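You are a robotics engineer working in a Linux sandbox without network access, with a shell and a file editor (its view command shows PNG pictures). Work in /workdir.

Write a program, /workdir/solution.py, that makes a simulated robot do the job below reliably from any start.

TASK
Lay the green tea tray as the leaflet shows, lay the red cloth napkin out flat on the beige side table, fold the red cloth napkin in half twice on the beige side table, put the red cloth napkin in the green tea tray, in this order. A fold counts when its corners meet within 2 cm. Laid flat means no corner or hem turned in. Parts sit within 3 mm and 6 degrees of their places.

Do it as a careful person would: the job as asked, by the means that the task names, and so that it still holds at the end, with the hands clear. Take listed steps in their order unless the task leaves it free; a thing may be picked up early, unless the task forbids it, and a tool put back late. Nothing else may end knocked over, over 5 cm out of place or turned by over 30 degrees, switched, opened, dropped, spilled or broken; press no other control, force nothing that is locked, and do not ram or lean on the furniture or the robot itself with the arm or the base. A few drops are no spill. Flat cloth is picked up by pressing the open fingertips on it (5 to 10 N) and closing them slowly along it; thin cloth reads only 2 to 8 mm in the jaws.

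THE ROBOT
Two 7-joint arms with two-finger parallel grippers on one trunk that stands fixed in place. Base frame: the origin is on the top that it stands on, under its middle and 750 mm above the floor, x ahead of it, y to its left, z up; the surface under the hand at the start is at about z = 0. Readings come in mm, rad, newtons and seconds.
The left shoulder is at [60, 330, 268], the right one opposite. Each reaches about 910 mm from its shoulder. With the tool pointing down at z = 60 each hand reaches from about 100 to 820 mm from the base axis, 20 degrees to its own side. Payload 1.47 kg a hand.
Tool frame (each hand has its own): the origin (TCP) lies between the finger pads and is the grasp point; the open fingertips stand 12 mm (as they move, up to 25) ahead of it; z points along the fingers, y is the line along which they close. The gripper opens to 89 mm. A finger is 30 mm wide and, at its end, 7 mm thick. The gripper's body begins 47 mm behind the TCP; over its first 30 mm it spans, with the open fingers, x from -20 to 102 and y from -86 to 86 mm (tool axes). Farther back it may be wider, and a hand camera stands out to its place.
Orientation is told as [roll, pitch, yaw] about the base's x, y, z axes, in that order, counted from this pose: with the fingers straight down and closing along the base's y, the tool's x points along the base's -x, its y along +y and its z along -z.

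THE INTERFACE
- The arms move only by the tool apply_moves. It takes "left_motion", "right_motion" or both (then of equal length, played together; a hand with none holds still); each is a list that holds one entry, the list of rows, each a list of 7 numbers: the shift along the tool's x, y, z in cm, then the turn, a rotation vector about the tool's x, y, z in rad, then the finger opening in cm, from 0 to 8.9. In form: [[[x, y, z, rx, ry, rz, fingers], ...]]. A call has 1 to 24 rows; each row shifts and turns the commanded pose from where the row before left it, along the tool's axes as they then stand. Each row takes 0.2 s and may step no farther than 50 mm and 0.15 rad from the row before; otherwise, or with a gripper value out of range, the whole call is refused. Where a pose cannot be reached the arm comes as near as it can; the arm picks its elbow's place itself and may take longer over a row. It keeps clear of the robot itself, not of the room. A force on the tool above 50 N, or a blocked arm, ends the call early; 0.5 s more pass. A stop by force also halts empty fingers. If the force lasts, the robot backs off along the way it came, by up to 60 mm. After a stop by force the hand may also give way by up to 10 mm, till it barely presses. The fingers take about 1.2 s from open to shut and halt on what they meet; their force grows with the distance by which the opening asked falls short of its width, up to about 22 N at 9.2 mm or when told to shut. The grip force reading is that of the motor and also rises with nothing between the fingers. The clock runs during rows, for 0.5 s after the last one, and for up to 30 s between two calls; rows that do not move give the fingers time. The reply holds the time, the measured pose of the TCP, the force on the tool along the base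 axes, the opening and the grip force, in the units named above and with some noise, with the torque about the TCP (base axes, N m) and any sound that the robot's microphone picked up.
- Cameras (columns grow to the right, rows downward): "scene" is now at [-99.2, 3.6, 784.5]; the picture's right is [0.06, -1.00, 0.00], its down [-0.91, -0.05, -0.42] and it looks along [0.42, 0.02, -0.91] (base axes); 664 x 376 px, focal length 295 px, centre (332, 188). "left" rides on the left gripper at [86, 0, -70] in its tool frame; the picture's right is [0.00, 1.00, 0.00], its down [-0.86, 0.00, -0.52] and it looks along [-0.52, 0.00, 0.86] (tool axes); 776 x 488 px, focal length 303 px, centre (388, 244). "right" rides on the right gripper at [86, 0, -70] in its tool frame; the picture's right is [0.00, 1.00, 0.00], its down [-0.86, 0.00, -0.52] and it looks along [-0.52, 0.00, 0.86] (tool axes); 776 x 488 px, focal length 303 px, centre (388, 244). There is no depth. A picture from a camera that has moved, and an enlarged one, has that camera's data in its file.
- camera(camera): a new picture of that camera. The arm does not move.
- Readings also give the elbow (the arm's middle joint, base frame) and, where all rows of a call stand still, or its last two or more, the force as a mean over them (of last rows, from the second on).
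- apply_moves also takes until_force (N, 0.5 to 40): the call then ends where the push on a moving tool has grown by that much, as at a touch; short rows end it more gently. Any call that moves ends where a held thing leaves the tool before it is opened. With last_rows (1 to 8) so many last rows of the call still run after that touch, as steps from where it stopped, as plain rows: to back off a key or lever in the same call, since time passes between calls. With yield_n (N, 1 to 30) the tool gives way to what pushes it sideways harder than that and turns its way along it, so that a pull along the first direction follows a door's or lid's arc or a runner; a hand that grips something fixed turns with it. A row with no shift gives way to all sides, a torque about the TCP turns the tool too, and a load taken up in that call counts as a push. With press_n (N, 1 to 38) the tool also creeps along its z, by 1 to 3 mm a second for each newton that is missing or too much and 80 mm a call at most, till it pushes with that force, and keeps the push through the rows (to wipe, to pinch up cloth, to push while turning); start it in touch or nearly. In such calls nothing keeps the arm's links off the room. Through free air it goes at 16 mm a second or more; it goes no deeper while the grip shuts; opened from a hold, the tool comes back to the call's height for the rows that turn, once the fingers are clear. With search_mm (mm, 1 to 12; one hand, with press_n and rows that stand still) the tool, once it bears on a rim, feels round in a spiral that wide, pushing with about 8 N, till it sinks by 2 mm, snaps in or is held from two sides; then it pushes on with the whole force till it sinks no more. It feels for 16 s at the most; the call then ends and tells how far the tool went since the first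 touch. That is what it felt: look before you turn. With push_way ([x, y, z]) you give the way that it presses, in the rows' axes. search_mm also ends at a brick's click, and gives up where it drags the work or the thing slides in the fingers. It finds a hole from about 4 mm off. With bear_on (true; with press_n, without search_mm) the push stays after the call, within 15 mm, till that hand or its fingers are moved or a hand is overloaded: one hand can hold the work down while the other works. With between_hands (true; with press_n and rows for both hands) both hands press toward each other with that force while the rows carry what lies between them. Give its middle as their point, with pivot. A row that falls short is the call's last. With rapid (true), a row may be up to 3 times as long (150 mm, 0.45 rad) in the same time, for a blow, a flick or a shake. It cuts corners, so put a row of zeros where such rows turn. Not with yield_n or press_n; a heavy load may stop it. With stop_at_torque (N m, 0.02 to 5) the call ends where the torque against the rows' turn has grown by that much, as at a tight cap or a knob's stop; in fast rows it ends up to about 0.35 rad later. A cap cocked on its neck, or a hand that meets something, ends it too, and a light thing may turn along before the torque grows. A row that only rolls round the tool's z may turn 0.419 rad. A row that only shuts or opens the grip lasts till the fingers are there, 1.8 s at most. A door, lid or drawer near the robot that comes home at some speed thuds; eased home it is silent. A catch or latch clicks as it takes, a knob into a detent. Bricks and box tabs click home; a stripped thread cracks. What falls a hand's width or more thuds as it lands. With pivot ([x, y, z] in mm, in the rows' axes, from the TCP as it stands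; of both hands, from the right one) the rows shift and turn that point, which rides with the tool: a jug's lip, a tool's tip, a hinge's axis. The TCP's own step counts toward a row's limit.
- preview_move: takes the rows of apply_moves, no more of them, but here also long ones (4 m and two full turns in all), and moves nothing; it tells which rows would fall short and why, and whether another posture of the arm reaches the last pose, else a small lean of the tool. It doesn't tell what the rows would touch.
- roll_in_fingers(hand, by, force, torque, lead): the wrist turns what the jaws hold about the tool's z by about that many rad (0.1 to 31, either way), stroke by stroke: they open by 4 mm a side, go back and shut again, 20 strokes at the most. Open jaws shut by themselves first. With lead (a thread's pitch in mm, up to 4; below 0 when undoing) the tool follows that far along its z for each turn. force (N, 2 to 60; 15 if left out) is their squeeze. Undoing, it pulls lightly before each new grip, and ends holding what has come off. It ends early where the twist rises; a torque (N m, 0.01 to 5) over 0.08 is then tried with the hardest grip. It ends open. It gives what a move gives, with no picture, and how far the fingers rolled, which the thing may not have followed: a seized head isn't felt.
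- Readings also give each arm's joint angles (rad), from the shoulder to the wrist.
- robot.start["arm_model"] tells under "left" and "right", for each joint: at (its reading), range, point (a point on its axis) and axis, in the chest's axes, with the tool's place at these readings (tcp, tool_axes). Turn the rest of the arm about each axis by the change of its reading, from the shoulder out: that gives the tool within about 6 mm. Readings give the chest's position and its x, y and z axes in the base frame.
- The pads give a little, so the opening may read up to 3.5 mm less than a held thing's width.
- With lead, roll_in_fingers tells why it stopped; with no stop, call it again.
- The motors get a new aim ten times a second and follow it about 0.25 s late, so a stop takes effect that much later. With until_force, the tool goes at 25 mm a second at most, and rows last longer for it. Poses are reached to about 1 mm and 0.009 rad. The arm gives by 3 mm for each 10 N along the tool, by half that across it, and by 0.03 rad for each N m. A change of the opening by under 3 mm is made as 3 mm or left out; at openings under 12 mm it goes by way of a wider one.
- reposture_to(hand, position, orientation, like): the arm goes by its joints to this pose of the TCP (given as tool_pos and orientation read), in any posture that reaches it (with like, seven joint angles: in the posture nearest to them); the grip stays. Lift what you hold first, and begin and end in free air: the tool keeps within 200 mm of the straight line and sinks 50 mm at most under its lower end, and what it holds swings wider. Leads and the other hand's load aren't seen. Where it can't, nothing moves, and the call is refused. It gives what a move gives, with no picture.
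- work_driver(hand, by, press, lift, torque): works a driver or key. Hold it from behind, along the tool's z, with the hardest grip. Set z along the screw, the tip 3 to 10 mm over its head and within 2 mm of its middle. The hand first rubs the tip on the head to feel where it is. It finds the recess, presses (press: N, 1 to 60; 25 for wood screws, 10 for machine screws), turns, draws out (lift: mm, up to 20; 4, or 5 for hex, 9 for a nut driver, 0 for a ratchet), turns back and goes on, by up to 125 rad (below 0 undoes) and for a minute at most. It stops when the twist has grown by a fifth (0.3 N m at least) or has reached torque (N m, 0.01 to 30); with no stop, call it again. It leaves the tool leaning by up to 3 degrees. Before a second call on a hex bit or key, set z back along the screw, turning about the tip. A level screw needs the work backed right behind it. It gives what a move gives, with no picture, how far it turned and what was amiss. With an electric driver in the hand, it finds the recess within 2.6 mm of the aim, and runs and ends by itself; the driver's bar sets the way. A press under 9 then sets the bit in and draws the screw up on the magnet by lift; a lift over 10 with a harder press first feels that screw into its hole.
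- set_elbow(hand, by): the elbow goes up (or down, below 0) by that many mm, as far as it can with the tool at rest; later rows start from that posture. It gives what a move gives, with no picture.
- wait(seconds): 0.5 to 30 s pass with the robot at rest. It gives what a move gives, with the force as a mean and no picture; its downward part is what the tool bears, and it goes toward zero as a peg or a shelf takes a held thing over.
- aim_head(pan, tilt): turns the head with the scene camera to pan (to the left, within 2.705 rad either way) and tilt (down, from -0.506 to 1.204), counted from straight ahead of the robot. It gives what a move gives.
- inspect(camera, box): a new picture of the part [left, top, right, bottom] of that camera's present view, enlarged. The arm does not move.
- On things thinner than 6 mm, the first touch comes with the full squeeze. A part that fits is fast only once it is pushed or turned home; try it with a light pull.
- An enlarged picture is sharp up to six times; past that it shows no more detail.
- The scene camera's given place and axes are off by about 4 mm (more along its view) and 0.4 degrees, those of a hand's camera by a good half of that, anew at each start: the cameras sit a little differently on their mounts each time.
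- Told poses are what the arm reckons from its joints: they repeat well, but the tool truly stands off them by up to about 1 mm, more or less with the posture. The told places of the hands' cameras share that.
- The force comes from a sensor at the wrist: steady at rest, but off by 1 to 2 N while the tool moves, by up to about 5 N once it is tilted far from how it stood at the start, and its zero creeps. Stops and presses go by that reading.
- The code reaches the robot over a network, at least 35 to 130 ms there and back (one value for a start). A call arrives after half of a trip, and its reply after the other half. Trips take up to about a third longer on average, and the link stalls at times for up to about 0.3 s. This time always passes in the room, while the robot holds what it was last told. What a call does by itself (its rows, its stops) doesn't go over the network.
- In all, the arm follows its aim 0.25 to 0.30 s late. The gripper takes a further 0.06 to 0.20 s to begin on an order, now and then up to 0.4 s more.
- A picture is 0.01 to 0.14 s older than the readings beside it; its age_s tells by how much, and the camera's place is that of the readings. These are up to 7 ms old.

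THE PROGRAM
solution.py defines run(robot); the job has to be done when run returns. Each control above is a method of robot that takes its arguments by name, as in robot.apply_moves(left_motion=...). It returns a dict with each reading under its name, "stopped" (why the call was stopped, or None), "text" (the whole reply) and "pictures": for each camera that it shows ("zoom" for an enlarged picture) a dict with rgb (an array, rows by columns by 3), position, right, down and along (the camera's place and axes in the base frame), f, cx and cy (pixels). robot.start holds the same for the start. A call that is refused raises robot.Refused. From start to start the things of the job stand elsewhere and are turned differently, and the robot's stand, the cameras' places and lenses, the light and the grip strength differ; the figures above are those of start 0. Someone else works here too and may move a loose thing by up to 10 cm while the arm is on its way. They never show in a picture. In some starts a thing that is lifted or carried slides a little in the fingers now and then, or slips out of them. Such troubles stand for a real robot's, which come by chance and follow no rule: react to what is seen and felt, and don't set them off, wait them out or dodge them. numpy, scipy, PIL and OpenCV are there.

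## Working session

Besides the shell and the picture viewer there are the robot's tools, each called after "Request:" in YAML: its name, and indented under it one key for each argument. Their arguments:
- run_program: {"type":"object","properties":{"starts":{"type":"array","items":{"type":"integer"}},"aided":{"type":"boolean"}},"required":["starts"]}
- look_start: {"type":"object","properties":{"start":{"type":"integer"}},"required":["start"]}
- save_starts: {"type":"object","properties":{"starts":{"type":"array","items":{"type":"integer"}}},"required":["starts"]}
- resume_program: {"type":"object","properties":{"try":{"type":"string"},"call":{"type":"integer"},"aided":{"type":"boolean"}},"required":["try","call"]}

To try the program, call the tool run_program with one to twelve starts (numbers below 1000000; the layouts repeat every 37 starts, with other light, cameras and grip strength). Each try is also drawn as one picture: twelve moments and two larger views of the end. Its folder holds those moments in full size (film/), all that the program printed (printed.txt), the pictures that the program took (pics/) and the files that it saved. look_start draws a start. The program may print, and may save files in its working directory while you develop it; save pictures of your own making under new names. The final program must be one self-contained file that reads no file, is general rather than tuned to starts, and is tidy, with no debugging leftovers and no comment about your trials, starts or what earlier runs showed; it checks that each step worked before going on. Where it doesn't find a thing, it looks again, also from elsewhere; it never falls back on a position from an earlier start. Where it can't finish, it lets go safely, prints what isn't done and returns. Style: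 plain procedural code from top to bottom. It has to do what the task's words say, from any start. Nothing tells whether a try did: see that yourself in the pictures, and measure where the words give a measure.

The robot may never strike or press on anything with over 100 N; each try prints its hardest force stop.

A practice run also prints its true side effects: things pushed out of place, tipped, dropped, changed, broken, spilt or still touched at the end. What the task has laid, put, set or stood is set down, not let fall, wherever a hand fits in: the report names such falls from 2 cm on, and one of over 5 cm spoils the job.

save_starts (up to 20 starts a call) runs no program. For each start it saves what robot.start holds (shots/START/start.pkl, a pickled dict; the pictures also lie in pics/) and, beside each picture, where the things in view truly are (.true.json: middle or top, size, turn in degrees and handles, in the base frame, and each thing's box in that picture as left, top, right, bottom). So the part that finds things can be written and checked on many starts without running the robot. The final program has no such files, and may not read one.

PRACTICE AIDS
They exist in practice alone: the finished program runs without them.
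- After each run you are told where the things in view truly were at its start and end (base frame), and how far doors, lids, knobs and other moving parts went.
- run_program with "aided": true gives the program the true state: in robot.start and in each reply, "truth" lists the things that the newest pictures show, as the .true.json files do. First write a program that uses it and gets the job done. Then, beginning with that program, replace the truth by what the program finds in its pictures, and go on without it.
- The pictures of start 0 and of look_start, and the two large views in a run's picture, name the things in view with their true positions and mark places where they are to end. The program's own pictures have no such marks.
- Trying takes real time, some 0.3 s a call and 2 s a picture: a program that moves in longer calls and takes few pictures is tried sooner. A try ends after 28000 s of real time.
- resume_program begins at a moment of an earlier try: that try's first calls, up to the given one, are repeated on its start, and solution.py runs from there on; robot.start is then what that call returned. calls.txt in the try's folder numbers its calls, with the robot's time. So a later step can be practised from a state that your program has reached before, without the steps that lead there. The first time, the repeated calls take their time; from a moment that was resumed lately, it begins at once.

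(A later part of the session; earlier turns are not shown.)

View /workdir/runs/078_start13/film.png

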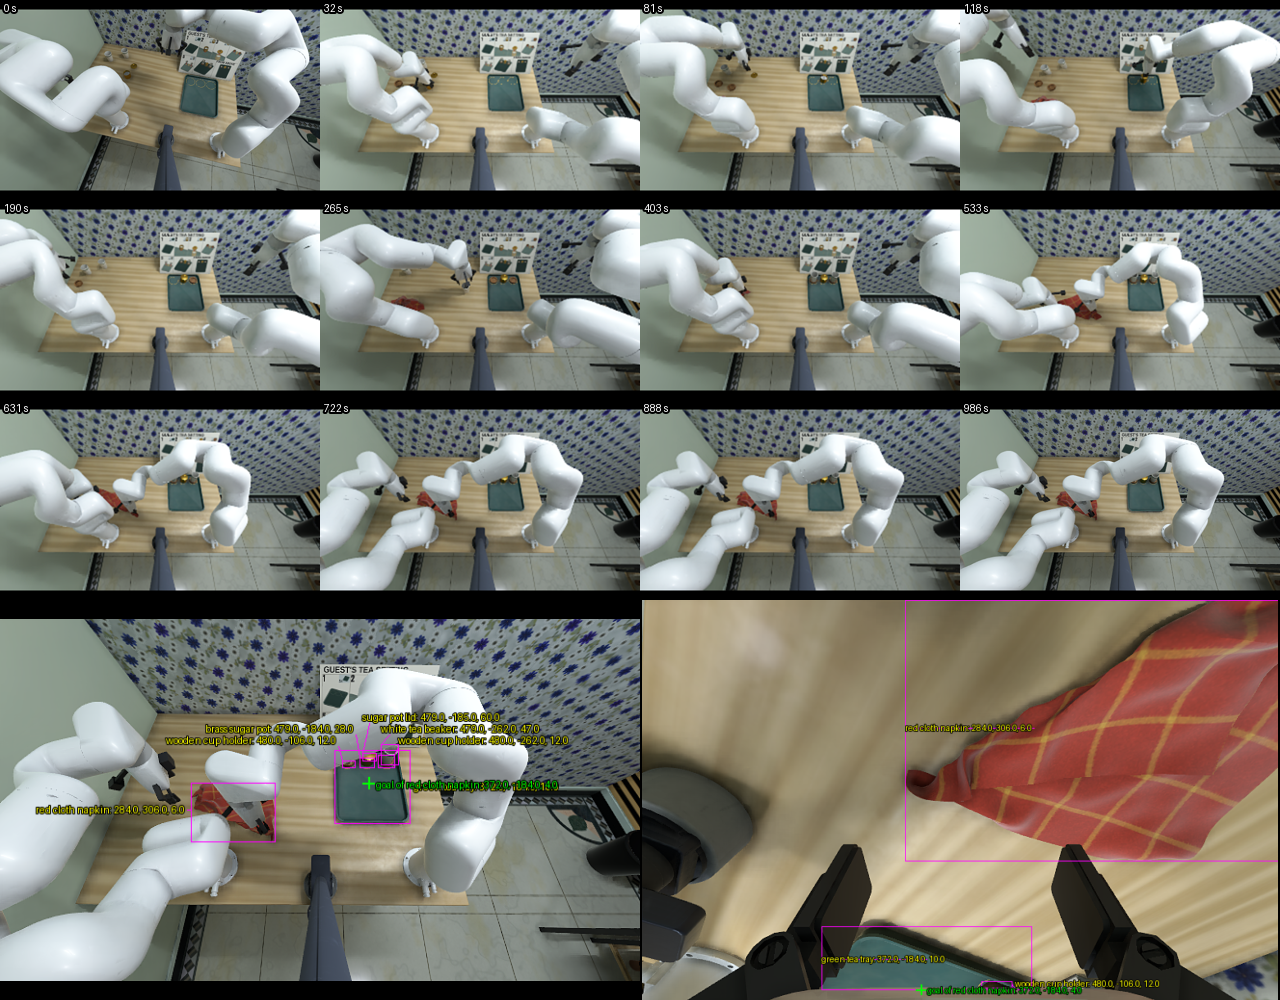

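```bash
cd /workdir && wc -l src/*.py lib.py whole.py && cat build.sh && cat whole.py && cat src/dev.py && cat src/base.py
```

```text
   205 src/arm.py
   237 src/base.py
   530 src/cloth.py
    82 src/dev.py
   278 src/fold.py
   150 src/napsee.py
   233 src/see.py
   339 src/tray.py
    40 lib.py
    18 whole.py
  2112 total
#!/bin/bash
cd /workdir; cat src/base.py src/see.py src/napsee.py src/arm.py src/tray.py src/cloth.py $(ls src/fold.py 2>/dev/null) src/dev.py lib.py ${1:-exp.py} > solution.py; python3 -m py_compile solution.py
LIMIT = 52
VARIANT = 0


def run(robot):
    global VARIANT
    VARIANT = int(round(robot.start["left_tool_pos"][0] * 10)) % 2
    begin(robot)
    try:
        lay_tray()
        note("TRAY DONE", round((time.time() - T0) / 60, 1))
        do_napkin()
        note("NAPKIN DONE", parts_astray())
        park("right")
    except Exception as e:
        import traceback
        print("FAILED", traceback.format_exc() if not isinstance(e, RuntimeError) else e)
    note("END", round((time.time() - T0) / 60, 1))

def truth(name):
    return [t for t in now["reply"].get("truth", []) if name in t["name"]]


def box3(c, r, z0, z1):
    return [[c[0] + a, c[1] + b, z] for a in (-r, r) for b in (-r, r) for z in (z0, z1)]


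def say(tag, hand):
    r = now["reply"]
    print(tag, "t", r["clock"], hand[0], r[hand + "_tool_pos"], r[hand + "_orientation"], "F", r[hand + "_wrist_force"], "w", width(hand), r[hand + "_grip_force"], r["stopped"] or "")


def nap(tag=""):
    t = truth("napkin")
    if not t:
        print(tag, "napkin not seen"); return None
    t = t[0]
    print(tag, "nap", np.array(t["own_corners"]).astype(int).tolist(), "top", t["top_z"], "open", t["lies_open"], {k: v for k, v in t.items() if k not in ("name", "centre", "corners", "top_z", "own_corners", "lies_open", "box")})
    return np.array(t["own_corners"])


def keep(name, pic, **more):
    import pickle
    pickle.dump(dict(pic=pic, truth=now["reply"].get("truth"), reply={k: v for k, v in now["reply"].items() if k != "pictures"}, **more), open(name + ".pkl", "wb"))
    return pic


def note(*a):
    np.set_printoptions(precision=2, suppress=True, linewidth=200)
    with open("log.txt", "a") as f:
        print(round(now["reply"]["clock"]), *[round(float(x), 2) if isinstance(x, (float, np.floating)) else x for x in a], file=f)


def check(kind, foot, extra):
    t = [t for t in now["reply"].get("truth", []) if t["name"].endswith(kind)]
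    if t:
        t = min(t, key=lambda t: np.linalg.norm(np.array(t["centre"][:2]) - foot[:2]))
        note("  true", kind, foot, "err", foot[:2] - t["centre"][:2], t["foot_top_z"], "tilt", t["tilt"], extra)


def check_held(hand, kind, offset):
    keep(f"held_{kind}_{round(now['reply']['clock'])}", picture(hand), offset=offset)
    check(kind, position(hand) + attitude(hand) @ offset, "held")


_call = call


def call(name, **args):
    r = _call(name, **args)
    if r.get("stopped") and "as much as was asked" not in r["stopped"]:
        note("STOP", name, r["stopped"])
    odd = [l for l in r["text"].split("\n") if not l.startswith(("clock", "left_", "right_", "chest", "head pan", "left joints", "right joints")) and not any(w in l for w in ("hardest press", "stops so far", "as much as was asked", "stopped in row"))]
    if odd and name not in ("camera", "inspect") and odd != now.get("odd"):
        note("TEXT", name, odd)
        now["odd"] = odd
    if "left_elbow" in r:
        import json
        with open("joints.txt", "a") as f:
            print(json.dumps([name, r["clock"]] + [r[h + k] for h in HANDS for k in ("_tool_pos", "_orientation", "_joint angles", "_elbow", "_wrist_force", "_gripper_width")]), file=f)
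    return r


ARM = {'left': {'at': [0.4222, -0.42883, -0.11886, 2.28394, -0.05358, 1.28578, -2.81679], 'range': [[-3.05433, 3.05433], [-2.02458, 2.05949], [-3.05433, 3.05433], [-0.05236, 3.15905], [-3.05433, 3.05433], [-1.65806, 3.10669], [-3.05433, 3.05433]], 'point': [[60.0, 330.0, 0.0], [60.0, 330.0, 0.0], [-51.1, 379.9, 266.5], [-5.4, 366.2, 288.2], [327.6, 256.9, 265.6], [327.6, 256.9, 265.6], [399.4, 232.5, 168.5]], 'axis': [[0.0, 0.0, -1.0], [0.4098, 0.9122, 0.0], [0.3793, -0.1704, -0.9094], [0.3086, 0.9499, -0.0493], [-0.9079, 0.3096, 0.2827], [0.3233, 0.9463, 0.0021], [0.0008, -0.0025, 1.0]], 'slides': [False, False, False, False, False, False, False], 'tcp': [399.3, 232.9, 18.7], 'tool_axes': [[-1.0, 0.0044, 0.0008], [0.0044, 1.0, 0.0025], [-0.0008, 0.0025, -1.0]]}, 'right': {'at': [0.89658, -0.35483, -0.25552, 2.15094, -0.08849, 1.33745, -2.46423], 'range': [[-3.05433, 3.05433], [-2.02458, 2.05949], [-3.05433, 3.05433], [-0.05236, 3.15905], [-3.05433, 3.05433], [-1.65806, 3.10669], [-3.05433, 3.05433]], 'point': [[60.0, -330.0, 0.0], [60.0, -330.0, 0.0], [-3.6, -409.5, 274.8], [36.5, -380.6, 292.4], [314.5, -166.0, 287.8], [314.5, -166.0, 287.8], [373.5, -118.4, 190.6]], 'axis': [[0.0, 0.0, 1.0], [-0.7812, 0.6243, 0.0], [-0.2169, -0.2714, 0.9377], [-0.6078, 0.7892, 0.0878], [0.7578, 0.6095, -0.2328], [-0.6264, 0.7795, 0.0019], [-0.0024, 0.0005, -1.0]], 'slides': [False, False, False, False, False, False, False], 'tcp': [373.1, -118.3, 40.8], 'tool_axes': [[-1.0, 0.0005, 0.0024], [0.0005, 1.0, 0.0005], [-0.0024, 0.0005, -1.0]]}}


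def resume(robot, tray):
    now.update(robot=robot, reply=robot.start, arm=ARM, chest=np.array([0.0, 0.0, 268.0]))
    if "left_tool_pos" not in robot.start:
        call("wait", seconds=0.5)
    now["grip"] = {h: OPEN if width(h) > 85 else (0.0 if width(h) < 9 else width(h)) for h in HANDS}
    now["table"] = np.array([tray[0] - 415.0, tray[1] - 260]), np.array([tray[0] + 362.0, tray[1] + 915])
    now["row"] = np.array([tray[0] + 107.5, tray[1], 0.0])
    now.update(leaflet=np.array([tray[0] + 197.0, tray[1] + (190 if tray[1] > -300 else 280)]), folds=[], creases=[], held=[], tried=[])
    now["laid"] = [{"kind": k, "ring": r, "foot": seat(k, r), "off": np.zeros(2)} for k, r in SETTING]


def top_view(name, centre, half=300):
    pic = keep(name, zoom("scene", picture("scene"), box3(centre, half, 0, 20)))
    return nap(name)
import itertools
import time

import cv2
import numpy as np
from scipy import ndimage
from scipy.optimize import least_squares
from scipy.spatial.transform import Rotation

HANDS = ("left", "right")
SHOULDER = {"left": np.array([60.0, 330.0]), "right": np.array([60.0, -330.0])}
DOWN = np.diag([-1.0, 1.0, -1.0])
OPEN = 89.0
PARTS = {
    "pot": {"rims": ((27.0, 48.0), (25.0, 48.0)), "height": 48.0, "width": 54.0, "tips": 20.0, "sink": 0.0, "seat": 0.0},
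    "lid": {"rims": ((28.0, 9.0),), "height": 30.0, "width": 16.0, "tips": 16.0, "sink": 7.0, "on": "pot", "seat": 41.0},
    "holder": {"rims": ((30.0, 15.0), (22.5, 15.0)), "height": 15.0, "width": 60.0, "tips": 8.5, "sink": 0.0, "seat": 0.0},
    "beaker": {"rims": ((27.8, 76.0), (25.5, 76.0)), "height": 76.0, "width": 55.0, "tips": 50.0, "sink": 11.0, "on": "holder", "seat": 5.0},
}
RING = ((36.55, 0.0), (34.25, 0.0))
RING_PITCH = 78.9
SPOKE = np.linspace(-6.0, 6.0, 97)
RING_AHEAD = 107.5
TRAY = (157.5, 125.0)
TRAY_FLOOR = 4.0
FOREARM = (78.0, 48.0)
SETTING = (("pot", 1), ("lid", 1), ("holder", 0), ("holder", 2), ("beaker", 0), ("beaker", 2))
HOVER = 140.0
REACH = 670.0
SIDE = 315.0
MARGIN = 47.0
CELL = 1.5
TIP = 24.0
PRESS = 7.0
STEPS = 40
# Ways of laying hanging cloth down: the distance before the end and the height of the fingertips.
HANG = ((470, 440), (430, 400), (130, 100), (0, 38), (24, 10))
SPREAD = ((370, 305), (355, 279), (290, 254), (190, 158), (70, 44), (20, 34), (0, 7))
BY_HEM = ((365, 298), (352, 274), (292, 249), (205, 153), (98, 38), (24, 26), (30, 8), (0, 8))
DIAGONAL = ((280, 245), (235, 205), (140, 110), (65, 42), (20, 34), (0, 7))
FOLD = ((250, 158), (235, 147), (150, 134), (95, 112), (45, 65), (15, 26), (0, 20))
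# The way of the strip's end in the second fold: the distance from the fold, the height and the hand's tilt.
ARC = ((110, 50, 0.7), (60, 95, 0.2), (0, 120, -0.3), (-60, 85, -0.55), (-108, 40, -0.6))
# The way into the tray: the distance past its middle and the height of the fingertips.
INTO_TRAY = ((-150, 42), (-90, 42), (37, 24), (72, 12))
now = {"wood": {}, "mount": {}, "parts": [], "laid": [], "cloth": []}


def rot(v):
    return Rotation.from_rotvec(v).as_matrix()


def rotvec(m):
    return Rotation.from_matrix(m).as_rotvec()


def wrap(a):
    return (a + np.pi) % (2 * np.pi) - np.pi


def unit(v):
    v = np.asarray(v, float)
    return v / (np.linalg.norm(v) + 1e-12)


def heading(a):
    return np.array([np.cos(a), np.sin(a)])


def at(xy, z):
    return np.array([xy[0], xy[1], z], float)


def pairs(items):
    return zip(items[:-1], items[1:])


def call(name, **args):
    reply = getattr(now["robot"], name)(**args)
    now["reply"] = {**now["reply"], **reply}
    return reply


def position(hand):
    return np.array(now["reply"][hand + "_tool_pos"], float)


def attitude(hand):
    return Rotation.from_euler("xyz", now["reply"][hand + "_orientation"]).as_matrix() @ DOWN


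def width(hand):
    return now["reply"][hand + "_gripper_width"]


def force(hand):
    return np.array(now["reply"][hand + "_wrist_force"], float)


def azimuth(hand, p):
    d = np.asarray(p)[..., :2] - SHOULDER[hand]
    return np.arctan2(d[..., 1], d[..., 0])


def tool(yaw, lean=(0.0, 0.0)):
    """Tool axes for a hand that points down, turned by yaw, then leant by a level rotation vector."""
    return rot([lean[0], lean[1], 0.0]) @ rot([0.0, 0.0, yaw]) @ DOWN


def lean_to(way, angle):
    """The lean that takes the wrist toward a direction."""
    return angle * heading(way + np.pi / 2)


def yaw_and_lean(hand):
    r = attitude(hand)
    axis = np.cross([0.0, 0.0, -1.0], r[:, 2])
    lean = unit(axis) * np.arccos(np.clip(-r[2, 2], -1, 1))
    level = rot(-lean) @ r
    return np.arctan2(-level[1, 0], -level[0, 0]), lean[:2]


def twist(hand, p, yaw):
    """How far the wrist is from its stop: both 0 and 2 pi are out of range."""
    return (azimuth(hand, p) - yaw) % (2 * np.pi)


def joints(hand):
    return np.array(now["reply"][hand + "_joint angles"], float)


def skeleton(hand, angles):
    """For given joint angles: a point on each joint's axis, the axes, and the tool's place and axes."""
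    model = now["arm"][hand]
    turned, shift, points, axes = np.eye(3), np.zeros(3), [], []
    for point, axis, change in zip(model["point"], model["axis"], np.asarray(angles) - model["at"]):
        points.append(turned @ point + shift)
        axes.append(turned @ axis)
        turn = rot(unit(axes[-1]) * change)
        turned, shift = turn @ turned, turn @ (shift - points[-1]) + points[-1]
    return np.array(points) + now["chest"], np.array(axes), turned @ model["tcp"] + shift + now["chest"], turned @ model["tool_axes"]


def plan(hand, stops):
    """Unwrapped states [x, y, z, yaw, lean x, lean y, opening], from the present one through the stops."""
    p = position(hand)
    yaw, lean = yaw_and_lean(hand)
    wrist = now["reply"][hand + "_joint angles"][6]
    w = np.pi + (wrist if hand == "right" else -wrist)
    yaw = azimuth(hand, p) - w + wrap(yaw - azimuth(hand, p) + w)
    states = [np.array([*p, yaw, *lean, now["grip"][hand]])]
    for stop in stops:
        s = states[-1].copy()
        s[:3] = stop.get("p", s[:3])
        if "yaw" in stop:
            s[3] = azimuth(hand, s) - twist(hand, s, stop["yaw"])
        s[3] += stop.get("turn", 0.0)
        s[4:6] = stop.get("lean", s[4:6])
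        s[6] = stop.get("grip", s[6])
        states.append(s)
    return states


def rows_for(hand, states):
    rows = []
    for a, b in pairs(states):
        ra, rb = tool(a[3], a[4:6]), tool(b[3], b[4:6])
        rows.append([*(ra.T @ (b[:3] - a[:3]) / 10), *rotvec(ra.T @ rb), b[6] / 10])
    return [[float(v) for v in row] for row in rows]


def move(paths, step=45.0, **options):
    """Move one hand or both through lists of stops (dicts of p, yaw, lean, grip, step, rows)."""
    plans = {h: plan(h, stops) for h, stops in paths.items()}
    tracks = {h: [plans[h][0]] for h in plans}
    for k in range(max(len(s) for s in paths.values())):
        count = 1
        for h, stops in paths.items():
            if k < len(stops):
                d = plans[h][k + 1] - plans[h][k]
                turn = np.hypot(d[3], np.linalg.norm(d[4:6]))
                count = max(count, np.linalg.norm(d[:3]) / stops[k].get("step", step), turn / 0.14, stops[k].get("rows", 1))
        count = int(np.ceil(count - 1e-6))
        for h in plans:
            a, b = plans[h][min(k, len(paths[h]))], plans[h][min(k + 1, len(paths[h]))]
            tracks[h] += [a + (b - a) * (i + 1) / count for i in range(count)]
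    rows = {h: rows_for(h, tracks[h]) for h in plans}
    total = len(next(iter(rows.values())))
    for i in range(0, total, 24):
        reply = call("apply_moves", **{h + "_motion": [rows[h][i:i + 24]] for h in rows}, **options)
        for h in rows:
            now["grip"][h] = float(tracks[h][min(i + 24, total)][6])
        if reply["stopped"]:
            break
    return reply


def go(hand, step=45.0, options=None, **stop):
    return move({hand: [stop]}, step, **(options or {}))


def picture(camera):
    return as_mounted(camera, call("camera", camera=camera)["pictures"][camera])


def as_mounted(camera, pic):
    return remounted({**pic, "camera": camera}, now["mount"].get(camera, np.zeros(6)))


def project(pic, points):
    d = np.asarray(points, float) - pic["position"]
    depth = np.maximum(d @ pic["along"], 1e-3)
    return np.stack([pic["cx"] + pic["f"] * (d @ pic["right"]) / depth, pic["cy"] + pic["f"] * (d @ pic["down"]) / depth], -1)


def rays(pic, pixels):
    pixels = np.asarray(pixels, float)
    u, v = (pixels[..., :1] - pic["cx"]) / pic["f"], (pixels[..., 1:] - pic["cy"]) / pic["f"]
    return u * pic["right"] + v * pic["down"] + pic["along"]


def on_plane(pic, pixels, z=0.0):
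    d = rays(pic, pixels)
    return pic["position"] + d * ((z - pic["position"][2]) / d[..., 2:])


def zoom(camera, pic, points, margin=8):
    uv = project(pic, points)
    h, w = pic["rgb"].shape[:2]
    lo, hi = np.maximum(uv.min(0) - margin, 0), np.minimum(uv.max(0) + margin, [w, h])
    return as_mounted(camera, call("inspect", camera=camera, box=[int(v) for v in (*lo, *hi)])["pictures"]["zoom"])


def begin(robot):
    now.update(robot=robot, reply=robot.start, arm=robot.start["arm_model"], chest=np.array(robot.start["chest position"], float))
    now["grip"] = {h: OPEN if width(h) > 85 else (0.0 if robot.start[h + "_grip_force"] > 5 else width(h)) for h in HANDS}
```

```bash
cd /workdir && cat src/arm.py
```

```text
# ---------------------------------------------------------------- the arms in the room

def tips_ahead(gap):
    """How far the fingertips stand ahead of the TCP at an opening."""
    return 25.7 - 55.0 * (1 - np.sqrt(1 - ((gap / 2 - 8) / 55.0) ** 2))


def reach(hand, p):
    return np.linalg.norm(np.asarray(p)[..., :2] - SHOULDER[hand], axis=-1)


def reach_at(z):
    """How far from its shoulder a hand that points down reaches at a height."""
    return 76.0 + np.sqrt(649.0 ** 2 - (z - 21.0) ** 2)


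def turnable(hand, p, yaw, margin=0.3):
    return margin < twist(hand, p, yaw) < 2 * np.pi - margin


def wrist_travel(hand, p, yaw):
    return abs(twist(hand, p, yaw) - twist(hand, position(hand), yaw_and_lean(hand)[0]))


def easy_yaw(hand, p, wish=None):
    """A yaw at p that the wrist can take: near a wish if there is one, and with little turning."""
    yaws = [y for y in np.arange(-np.pi, np.pi, 0.05) if turnable(hand, p, y, 0.5)]
    return min(yaws, key=lambda y: (0 if wish is None else abs(wrap(y - wish))) + 0.1 * wrist_travel(hand, p, y))


def follow(hand, angles, p, axes, swing=0.0):
    """The least change of the joints toward a nearby pose, with a swing of the elbow that leaves the tool alone."""
    points, pivots, tcp, tool_axes = skeleton(hand, angles)
    jacobian = np.vstack([np.cross(pivots, tcp - points).T / 300, pivots.T])
    idle = np.linalg.svd(jacobian)[2][-1]
    sideways = np.cross(pivots[:3], points[3] - points[:3]).T @ idle[:3] @ np.cross([0, 0, 1], tcp - points[0])
    error = np.r_[(p - tcp) / 300, rotvec(axes @ tool_axes.T)]
    return angles + np.linalg.pinv(jacobian, 0.02) @ error + swing * np.sign(sideways) * idle


def ease(hand, angles):
    """How well an arm stands: its forearm off the side wall, its elbow upright and its joints off their stops."""
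    points, pivots, tcp, _ = skeleton(hand, angles)
    wall = now["table"][1][1] - (points[3][1] + FOREARM[0] * pivots[3][1] + FOREARM[1])
    aside = (points[3] - points[0])[:2] @ heading(azimuth(hand, tcp) + np.pi / 2)
    return min(wall, 25.0) - 0.05 * abs(aside) - 4 * abs(angles[2]) - 100 * max(abs(angles[6]) - 2.95, 0)


def mind_elbow(hand, stops, enough=20.0, sway=None):
    """Before a move: swing the elbow to where the whole way through the stops is easiest. Returns how easy it then is."""
    track = []
    for a, b in pairs(plan(hand, stops)):
        track += list(np.linspace(a, b, int(max(np.linalg.norm(b[:3] - a[:3]) / 50, abs(b[3] - a[3]) / 0.3)) + 2)[1:])

    def merit(angles):
        values = []
        for s in track:
            angles = follow(hand, angles, s[:3], tool(s[3], s[4:6]))
            values.append(ease(hand, angles))
        return min(values)

    start = joints(hand)
    _, _, p, axes = skeleton(hand, start)
    sway = sway or 4 + 0.15 * max(p[2] - 80, 0)
    choices = [(merit(start) + 4, None)]
    for swing in (-0.2, 0.2) if choices[0][0] < enough + 4 else ():
        angles = start
        for k in range(1, 9):
            angles = follow(hand, follow(hand, angles, p, axes, swing), p, axes)
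            if np.linalg.norm(skeleton(hand, (start + angles) / 2)[2] - p) > sway or ease(hand, angles) < min(ease(hand, start), 5):
                break
            choices.append((merit(angles) - 0.2 * k, angles))
    angles = max(choices, key=lambda c: c[0])[1]
    if angles is not None:
        call("reposture_to", hand=hand, position=position(hand).tolist(), orientation=now["reply"][hand + "_orientation"], like=angles.tolist())
    return merit(joints(hand))


def glide(paths, step=35.0):
    """Move one hand or both stop by stop, setting an elbow anew where the next stretches ask for it."""
    ahead = {h: stops + [{"p": at(stops[-1]["p"], max(stops[-1]["p"][2], 120.0))}] for h, stops in paths.items()}
    for k in range(len(next(iter(paths.values())))):
        for _ in range(4):
            if min([mind_elbow(h, ahead[h][k:k + 3], enough=10.0, sway=5.0) for h in paths]) > 2:
                break
            if move({h: [{"p": 0.75 * position(h) + 0.25 * paths[h][k]["p"]}] for h in paths}, step)["stopped"]:
                return False
        if move({h: stops[k:k + 1] for h, stops in paths.items()}, step)["stopped"]:
            return False
    return True


def straighten(hand):
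    """Bring an elbow that leans far to one side back over the arm."""
    angles = joints(hand)
    if abs(angles[2]) > 1.3 and abs(angles[1]) > 0.5:
        side = 1 if hand == "right" else -1
        spot = np.array([460.0, -260.0 * side, 440.0])
        wrist = 2.3 * np.sign(angles[6])
        yaw = wrap(azimuth(hand, spot) - np.pi - side * wrist)
        go(hand, p=at(position(hand), spot[2]))
        like = [side * azimuth(hand, spot), -0.2, 0.0, 1.7, 0.0, 1.6, wrist]
        call("reposture_to", hand=hand, position=spot.tolist(), orientation=[0.0, 0.0, float(yaw)], like=[float(v) for v in like])


def obstacles(but=None):
    """Everything that a hand might meet, as rows of x, y, radius and height."""
    lo, hi = now["table"]
    rows = [(*p["foot"][:2], 31.0, p["foot"][2] + PARTS[p["kind"]]["height"]) for p in now["parts"] + now["laid"] if p is not but]
    rows += [(*xy, 8.0, 60.0) for xy in now["cloth"]]
    rows += [(hi[0] + 15, y, 15.0, 2000.0) for y in np.arange(lo[1], hi[1], 15)]
    rows += [(x, hi[1] + 15, 15.0, 2000.0) for x in np.arange(-100, hi[0], 15)]
    rows += [(*SHOULDER[h], 70.0, 330.0) for h in HANDS]
    if "row" in now:
        x, y = now["row"][:2]
        rows += [(x + 70 + 0.36 * z, y + d, 5.0, z + 25) for z in range(0, 260, 25) for d in range(-280, 290, 15)]
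        rows += [(x - RING_AHEAD + a * TRAY[0], y + b * TRAY[1], 6.0, 20.0) for t in np.linspace(-1, 1, 25) for a, b in ((t, 1), (t, -1), (1, t), (-1, t))]
    return np.array(rows)


def room(p, yaw, gap, things, tilt=0.0):
    """The least level distance between a hand, upright or tilted toward its camera, and the things that reach up to it."""
    local = (things[:, :2] - p[:2]) @ tool(yaw)[:2, :2]
    boxes = ((-15, 15, gap / 2 + 9, -25), (-15, 15, gap / 2 + 22, 10), (-14, 14, 89, 35), (-40, 40, 54, 45), (0, 106, 48, 52), (-60, 0, 30, 76))
    least = 100.0
    for back, front, half, above in boxes:
        tall = things[:, 3] > p[2] + above - tilt * front
        dx = np.maximum(back + tilt * above - local[tall, 0], local[tall, 0] - front - tilt * (above + 30))
        dy = abs(local[tall, 1]) - half
        distance = np.hypot(np.maximum(dx, 0), np.maximum(dy, 0)) + np.minimum(np.maximum(dx, dy), 0)
        least = np.min(distance - things[tall, 2], initial=least)
    return least


def roomy_yaw(hand, p, gap, things, tilt=0.0):
    yaws = [y for y in np.arange(-np.pi, np.pi, 0.1) if turnable(hand, p, y, 0.4)]
    return max(yaws, key=lambda y: min(room(p, y, gap, things, tilt), 25.0) - 1.5 * wrist_travel(hand, p, y))


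def route(hand, p, yaw, **stop):
    """Stops on the way to a pose; near the walls and the leaflet the hand draws back and does its turning in the open."""
    here, things = position(hand), obstacles()
    things = things[things[:, 3] > min(here[2], p[2]) + 42]
    direct = [dict(stop, p=p, yaw=yaw)]
    a, b = plan(hand, direct)
    rooms = [room(s[:3], s[3], OPEN, things) for s in np.linspace(a, b, 16)]
    if min(rooms) > min(rooms[0] - 3, rooms[-1] - 3, 20):
        return direct
    hi = now["table"][1]
    x_most = min(hi[0] - 190, now["row"][0] - 80 if "row" in now else hi[0])
    opens = [np.clip(q, [290, -2000, 0], [x_most if q[1] < hi[1] - 480 else hi[0] - 190, hi[1] - 160, 2000]) for q in (here, p)]
    opens[0][0] = opens[1][0] = min(opens[0][0], opens[1][0])
    other, side = (position("right"), 1) if hand == "left" else (position("left"), -1)
    for q in opens:
        if np.linalg.norm((q - other)[:2]) < 240:
            q[1] = min(other[1] + side * np.sqrt(240 ** 2 - (q[0] - other[0]) ** 2), hi[1] - 130)
    return [{"p": opens[0]}, dict(stop, p=opens[1], turn=b[3] - a[3]), {"p": p}]


def travel(hand, p, yaw, then=(), **stop):
    """Go through free air to a pose, with the elbow set for the way there and for the stops that are to follow."""
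    stop.setdefault("lean", (0.0, 0.0))
    for _ in range(3):
        before = width(hand)
        for _ in range(3):
            if mind_elbow(hand, route(hand, p, yaw, **stop) + list(then)) > 0:
                break
            a, b = plan(hand, route(hand, p, yaw, **stop))[:2]
            go(hand, p=0.7 * a[:3] + 0.3 * b[:3], turn=0.3 * (b[3] - a[3]))
        move({hand: route(hand, p, yaw, **stop)})
        if np.linalg.norm(position(hand) - p) < 6 or ("grip" not in stop and width(hand) < before - 3):
            return
        go(hand, p=position(hand) + at(60 * unit(SHOULDER[hand] + [300, 0] - position(hand)[:2]), 30), step=20)
    raise RuntimeError(f"the {hand} arm is held up on its way")


def rise(hand, z):
    if position(hand)[2] < z - 3:
        if position(hand)[2] > 80:
            mind_elbow(hand, [{"p": at(position(hand), z)}], enough=10.0)
        go(hand, p=at(position(hand), z))


def park(hand):
    """Take a hand out of the other's way and out of the head camera's sight of the table's middle."""
    spot = np.array([450.0, min(now["table"][1][1] - 190, 520.0), 320.0]) if hand == "left" else np.array([330.0, -470.0, 320.0])
    if np.linalg.norm(position(hand) - spot) > 10:
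        rise(hand, HOVER)
        travel(hand, spot, easy_yaw(hand, spot))


def take_turn(hand):
    """Park the other hand, so that this one has the table to itself."""
    park("left" if hand == "right" else "right")


def let_everything_go():
    """Lower what a hand holds until it rests, open the fingers and lift both hands."""
    for hand in HANDS:
        if now["reply"][hand + "_grip_force"] > 8 and width(hand) > 1.2:
            go(hand, p=at(position(hand), 32.0), step=10, options={"until_force": 4.0})
        go(hand, grip=min(max(width(hand) + 12.0, 30.0), OPEN))
    for hand in HANDS:
        go(hand, p=at(position(hand), max(position(hand)[2], HOVER + 40)), lean=(0.0, 0.0), step=25)
```

```bash
cd /workdir && sed -n 1,290p src/cloth.py
```

```text
# ---------------------------------------------------------------- handling cloth

def slack(hand, xy, z=30.0):
    """How far points are inside the space where a hand that points down may work at any yaw."""
    x, y = np.moveaxis(np.asarray(xy, float), -1, 0)
    (far, left), (row_x, row_y) = now["table"][1], now["row"][:2]
    own, other = (np.hypot(x - 60, y - 330 * s) for s in ((1, -1) if hand == "left" else (-1, 1)))
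    leaflet = np.hypot(np.maximum(now["leaflet"][0] - x, 0), np.maximum(y - now["leaflet"][1], 0))
    beaker = np.hypot(x - row_x, y - row_y - RING_PITCH)
    nearest = 219 + (0.2 * max(640 - left, 0) if hand == "left" else 0)
    return np.min([reach_at(z) - 12 - own, own - nearest + 0.12 * z, other - 187 + 0.06 * z, far - 120 - x, left - 115 - y, leaflet - 110, beaker - 145, y - row_y - 180, x - 165], 0)


def off_arm(p, hand, q):
    """How far points p are from an arm that reaches from its shoulder to points q."""
    arm, to_p = q - SHOULDER[hand], p - SHOULDER[hand]
    along = np.clip((arm * to_p).sum(-1) / (arm * arm).sum(-1), 0, 1)
    return np.linalg.norm(to_p - along[..., None] * arm, axis=-1)


def hands_room(left, right):
    """How far the hands are inside their spaces at these points, and clear of each other's arms."""
    clear = np.minimum(190.0, 0.9 * np.linalg.norm(left - right, axis=-1))
    return np.min([slack("left", left), slack("right", right), off_arm(left, "right", right) - clear, off_arm(right, "left", left) - clear], 0)


def line_room(middle, way, ahead, half):
    """The room for both hands at the ends of a line that lies across a direction, some way ahead of a middle."""
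    return hands_room(*(in_frame(middle, way, ahead, side * half * np.sign(np.cos(way))) for side in (1, -1)))


def work_spot():
    return np.array([390.0, np.clip(now["row"][1] + 470, 40.0, 190.0)])


def find_lane(sides, half, path, wish, turns, size, suits=None):
    """Where to lay hanging cloth of a size down: the end of the way, its direction, and the path shortened to fit.

    suits rates the cloth's middle and direction for the step that is to follow.
    """
    ends = mesh((180, now["row"][1] + 180), now["table"][1] - 110, 10.0, 0.0)[..., :2].reshape(-1, 2)
    best = (-np.inf,)
    for way in wish + np.unique([turns, np.negative(turns)]):
        middles = in_frame(ends, way, 14 - size[0] / 2, 0.0)
        rims = [in_frame(middles, way, a * size[0] / 2, b * size[1] / 2) for a in (-1, 1) for b in (-1, 1)]
        lies = np.min([np.maximum(slack("left", p), slack("right", p)) for p in rims], 0)
        merit = 0.25 * np.minimum(lies, 25) - 0.03 * abs(middles - work_spot()).sum(1) - 7 * abs(way - wish) + (suits(middles, way) if suits else 0)
        for scale in (1.0, 0.94, 0.88, 0.82, 0.76):
            free = np.full(len(ends), np.inf)
            for back, z in path:
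                spots = {h: in_frame(ends, way, -back * scale, side * half) for h, side in sides.items()}
                clear = [off_arm(spots[a], b, spots[b]) - min(150, 1.75 * half) for a in spots for b in spots if a != b]
                free = np.min([free, *clear, *(slack(h, p, z + TIP) for h, p in spots.items())], 0)
            total = merit + 2 * np.minimum(free, 2) + 110 * scale
            if total.max() > best[0]:
                best = total.max(), ends[total.argmax()], way, [(back * scale, z) for back, z in path]
                now["dev_lane"] = free[total.argmax()], lies[total.argmax()], suits and suits(middles[total.argmax()], way)
    note("lane", best[1], best[2], best[3][0], "free, lies, suits", *now["dev_lane"])
    return best[1:]


def fingertips(hand):
    return position(hand) + TIP * attitude(hand)[:, 2]


def held_at(tips, lean):
    return {"p": tips - TIP * tool(0.0, lean)[:, 2], "lean": lean}


def unwrapped(hand, p, yaw):
    return azimuth(hand, p) - twist(hand, p, yaw)


def faces_point(p, yaw, other):
    """Whether the camera of a hand at p is on the side of a point close by."""
    return np.linalg.norm(other - p) < 245 and unit(p - other) @ heading(yaw) > 0.45


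def either_way(hand, p, yaw, turn, later, other=None):
    """Of a yaw at p and its opposite, the one that leaves the wrist most room for a turn and the points that follow.

    The hand's camera is kept from facing the point where the other hand works.
    """
    def spare(y):
        first, crowded = twist(hand, p, y), other is not None and faces_point(p, y, other)
        return min(3 * (np.pi - abs(first - np.pi)) - 0.7, 0.9, *(np.pi - abs(azimuth(hand, q) - y - turn - np.pi) for q in later)) - 0.6 * crowded

    return max((unwrapped(hand, p, yaw + k * np.pi) for k in (0, 1)), key=lambda y: spare(y) - 0.02 * wrist_travel(hand, p, y))


def bear(holds, frames, step=25.0):
    """Carry cloth through frames (middle, direction, half the hands' distance, height of the fingertips).

    holds gives each hand's side of the direction, its yaw against it, and how far it leans ahead when it is high up,
    which swings the fingertips back. Returns whether all still hold.
    """
    paths = {hand: [] for hand in holds}
    for middle, way, half, z in frames:
        for hand, (side, yaw, lean) in holds.items():
            tips = at(in_frame(middle, way, 0.0, side * half), z)
            yaw = np.clip(way + yaw, azimuth(hand, tips) - 2 * np.pi + 0.4, azimuth(hand, tips) - 0.4)
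            lean *= np.clip((z - 40) / 250, 0, 1)
            paths[hand].append({**held_at(tips - at(120 * np.sin(lean) * heading(way), 0.0), lean_to(way, lean)), "yaw": yaw})
    return glide(paths, step) and all(width(h) > 1.2 for h in holds)


def lane_ends(lane, aside):
    return [in_frame(lane[0], lane[1], -back, aside) for back in (0, lane[2][0][0])]


def held_line(sides, lane):
    """The middle between the hands' fingertips, the way that they face (within half a turn of a lane's) and half their distance."""
    left, right = fingertips("left")[:2], fingertips("right")[:2]
    way = np.arctan2(*(left - right)[::-1]) - sides["left"] * np.pi / 2
    return (left + right) / 2, lane[1] + wrap(way - lane[1]), np.linalg.norm(left - right) / 2


def lifting(middle, way, half, lane, new_half):
    """Frames that lift cloth from where it is held to the start of a lane."""
    end, new_way, path = lane
    first, last = np.r_[middle, way, half, min(path[0][1], 150)], np.r_[end - path[0][0] * heading(new_way), new_way, new_half, path[0][1]]
    steps = np.linspace(first, last, 2 + int(abs(new_way - way) / 0.5))
    return [(s[:2], *s[2:]) for s in steps]


def landing(lane, half, inward=0.0):
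    """Frames that lay cloth down a lane. In the last the hands may come inward, so that the tips beside them lie out flat."""
    end, way, path = lane
    return [(end - back * heading(way), way, half - inward * (back == 0), z) for back, z in path[1:]]


def squeeze(hands, **options):
    """Shut fingers that are nearly closed, and once more where they halt with a weak grip."""
    for _ in range(3):
        move({h: [{"grip": 6.0}] for h in hands}, **options)
        move({h: [{"grip": 0.0}] for h in hands})
        hands = [h for h in hands if now["reply"][h + "_grip_force"] < 15]
        if not hands:
            return


def pinch(spots, gap, top=4.0):
    """Press the open fingertips on the cloth, close them along it and lift a little. Returns the widths that they hold."""
    move({h: [{"p": at(xy, position(h)[2]), "grip": gap}, {"p": at(xy, top + tips_ahead(gap) + 12), "step": 25}] for h, xy in spots.items()})
    press_down(spots, PRESS)
    move({h: [{"grip": 14.0, "rows": int(gap / 6)}] for h in spots}, press_n=PRESS)
    squeeze(list(spots), press_n=PRESS)
    move({h: [{"p": position(h) + [0, 0, 8], "step": 8}] for h in spots})
    note("pinch", {h: (width(h), now["reply"][h + "_grip_force"], gap) for h in spots})
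    return np.array([width(h) for h in spots])


def stretch(most):
    """Draw the hands apart until the cloth between them is taut; returns how far apart they then are."""
    left, right = position("left"), position("right")
    more = unit(left - right) * (most - np.linalg.norm(left - right)) / 2
    move({"left": [{"p": left + more}], "right": [{"p": right - more}]}, 5.0, until_force=2.5)
    return np.linalg.norm(position("left") - position("right"))


def leave(hands, way, gap=22.0, ahead=25.0):
    """Open the fingers and go off the cloth, ahead and up."""
    move({h: [{"grip": gap, "rows": 2}] for h in hands})
    move({h: [{"p": position(h) + at(ahead * heading(way), 25), "step": 12}, {"p": position(h) + at(ahead * heading(way), 95)}] for h in hands})


def press_down(hands, press):
    """Bring the fingertips down on the cloth and press."""
    for hand in hands:
        go(hand, p=at(position(hand), tips_ahead(width(hand)) - 6), step=3, options={"until_force": 3.0})
    move({h: [{"rows": 3}] for h in hands}, press_n=press)


def unpinch(hands, gap, slide=(0.0, 0.0)):
    """Open the fingers along the table, which spreads the pinched ridge out again, and lift them."""
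    press_down(hands, 5.0)
    move({h: [{"p": position(h) + at(slide, 0.0), "grip": gap, "rows": int(gap / 6)}, {"rows": 2}] for h in hands}, press_n=5.0)
    move({h: [{"p": position(h) + [0, 0, 20], "step": 10}, {"p": position(h) + [0, 0, 90]}] for h in hands})


def forget_napkin():
    """The napkin is about to change: its folds, and which of its grips and hems were tried, no longer count."""
    now.update(folds=[], creases=[], held=[], tried=[], stroked=[])


def give_up_hold(hands):
    """Lower what the hands still hold to the table and let it go."""
    note("GIVE UP", [width(h) for h in hands])
    forget_napkin()
    glide({h: [{"p": at(position(h), min(position(h)[2], 60.0))}] for h in hands}, 25.0)
    leave(hands, 0.0, 40.0, 0.0)


def hover(hand, xy, yaw, gap):
    """Go above a point of the napkin and look at it from there."""
    rise(hand, 110.0)
    travel(hand, at(xy, 120.0), yaw, then=[{"p": at(xy, 27.0)}], grip=gap)
    grid = mesh(xy - 130, xy + 130, CELL, 2.0)
    pic = picture(hand)
    keep(tag("hover_" + hand[0]), pic)
    return shape_of(grid, *cloth_layers(pic, grid))


def make_way(xy):
    """Before both hands go to their points: take the right one out of the left one's way to xy."""
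    if np.linalg.norm(np.linspace(position("left")[:2], xy, 20) - position("right")[:2], axis=1).min() < 260:
        park("right")


def draw_in(xy):
    """Press on the napkin where it lies too close to a shoulder or a wall, and slide it toward the open."""
    hand = min(HANDS, key=lambda h: reach(h, xy))
    shift = work_spot() + [0, 110] - xy
    way = np.arctan2(*shift[::-1]) if reach(hand, xy) > 260 else azimuth(hand, xy)
    lean = lean_to(way, 0.4)
    take_turn(hand)
    rise(hand, HOVER)
    travel(hand, at(xy + 90 * heading(way), 130.0), way + np.pi, grip=14.0)
    glide({hand: [held_at(at(xy, z), lean) for z in (90.0, 45.0)]})
    down = {"push_way": (attitude(hand).T @ [0, 0, -1]).tolist()}
    go(hand, p=position(hand) - [0, 0, 45], step=4, options={"until_force": 2.5})
    go(hand, p=position(hand) + at(120 * unit(heading(way) + unit(shift)), 0.0), step=12, options={"press_n": 4.0, **down})
    go(hand, p=position(hand) + [0, 0, 90])
    now["napkin"] = now["napkin"] + 110 * unit(heading(way) + unit(shift))


def view_napkin():
    """The napkin's shape from above, in as many views as it takes to see all of it."""
    (_, right), (far, left) = now["table"]
    grid = mesh((-20, max(right, now["row"][1] - 160)), (far - 12, left - 12), CELL, 2.0)
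    searches = [(250, left - 220), work_spot(), (500, left - 220), (330, now["row"][1] + 100)]
    layers, aim, looks = np.zeros((3,) + grid.shape[:2]), now["napkin"], 0
    while True:
        hand = "left" if aim[1] > now["row"][1] + 200 else "right"
        spot = np.array([max(aim[0], 340.0), min(aim[1], left - 170)]) - SHOULDER[hand]
        spot = at(SHOULDER[hand] + unit(spot) * min(np.linalg.norm(spot), 540.0), 410.0)
        take_turn(hand)
        rise(hand, HOVER)
        travel(hand, spot, azimuth(hand, spot) + np.pi, lean=lean_to(azimuth(hand, spot), -0.2), grip=OPEN)
        pic = picture(hand)
        seen = np.array(cloth_layers(pic, grid))
        layers = np.where(seen[2] > 0, seen, layers)
        shape = shape_of(grid, layers[0], layers[1], layers[2] > 0)
        if shape is None and not searches:
            raise RuntimeError("the napkin was not found")
        looks += shape is not None
        if shape is not None and (shape["hidden"].mean() < 0.01 or looks == 3):
            now["napkin"] = shape["middle"]
            saw(pic, shape)
            return shape
        aim = searches.pop(0) if shape is None else shape["middle"] + 90 * unit(shape["outline"][shape["hidden"]].mean(0) - shape["middle"])


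# ---------------------------------------------------------------- laying the napkin flat

def grips_of(shape, hems):
    """Places near the rim where a ridge can be pinched up along the weave: what each lies on, and what it is worth."""
    tips, grips = tips_of(shape), []
    corners = [t["p"] for t in tips if t["square"] > 0.55]
    for tip in tips:
        for side in (-1, 1):
            ridge = tip["way"] - side * np.pi / 4
            if tip["square"] > 0.55:
                grips.append({"p": in_frame(tip["p"], ridge, 13.0, side * 38.0), "ridge": ridge, "on": "corner", "worth": 0.4 * tip["square"]})
            elif tip["angle"] < 2.0:
                grips.append({"p": in_frame(tip["p"], ridge, 12.0, side * 27.0), "ridge": ridge, "on": "tip", "worth": 0.3 * tip["square"] - 0.2})
    for hem in hems:
        count = len(hem["points"])
        for i in np.linspace(1, count - 2, count // 4 + 2).astype(int):
            to_corner = min((np.linalg.norm(hem["points"][i] - c) for c in corners), default=200.0)
            if to_corner > 60:
                worth = min(count / 30, 1.0) * (0.35 + 0.3 * (85 < to_corner < 190)) - 0.1
                grips.append({"p": hem["points"][i] + 13 * heading(hem["ways"][i]), "ridge": hem["ways"][i], "on": "hem", "worth": worth})
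    points, ways, _ = rim_of(shape)
    for p, way in zip(points[::6], ways[::6]):
        spot = p + 20 * heading(way)
        if all(np.linalg.norm(spot - c) > 60 for c in corners):
            ridge = way + wrap(4 * (weave_at(shape, spot) - way)) / 4
            grips.append({"p": spot, "ridge": ridge, "on": "cloth", "worth": -0.25 * any(np.linalg.norm(spot - t["p"]) < 45 for t in tips)})
    for grip in grips:
        grip["cover"] = read(shape, "patch", in_frame(grip["p"], grip["ridge"], [[-8], [0], [12]], [-22, -15, 15, 22])).mean()
        if any(np.cos(grip["ridge"] - way) < -0.8 for way in now["folds"] + now["creases"]):
            grip.update(on="cloth", worth=-0.5)
    return [g for g in grips if g["cover"] > 0.8]


def come_over(hand, shape, p, yaw, gap, landmark=None):
    """Hover over a point of the napkin and return its place as seen from there; None if the napkin no longer lies as it did."""
    closer = hover(hand, p, yaw, gap)
```

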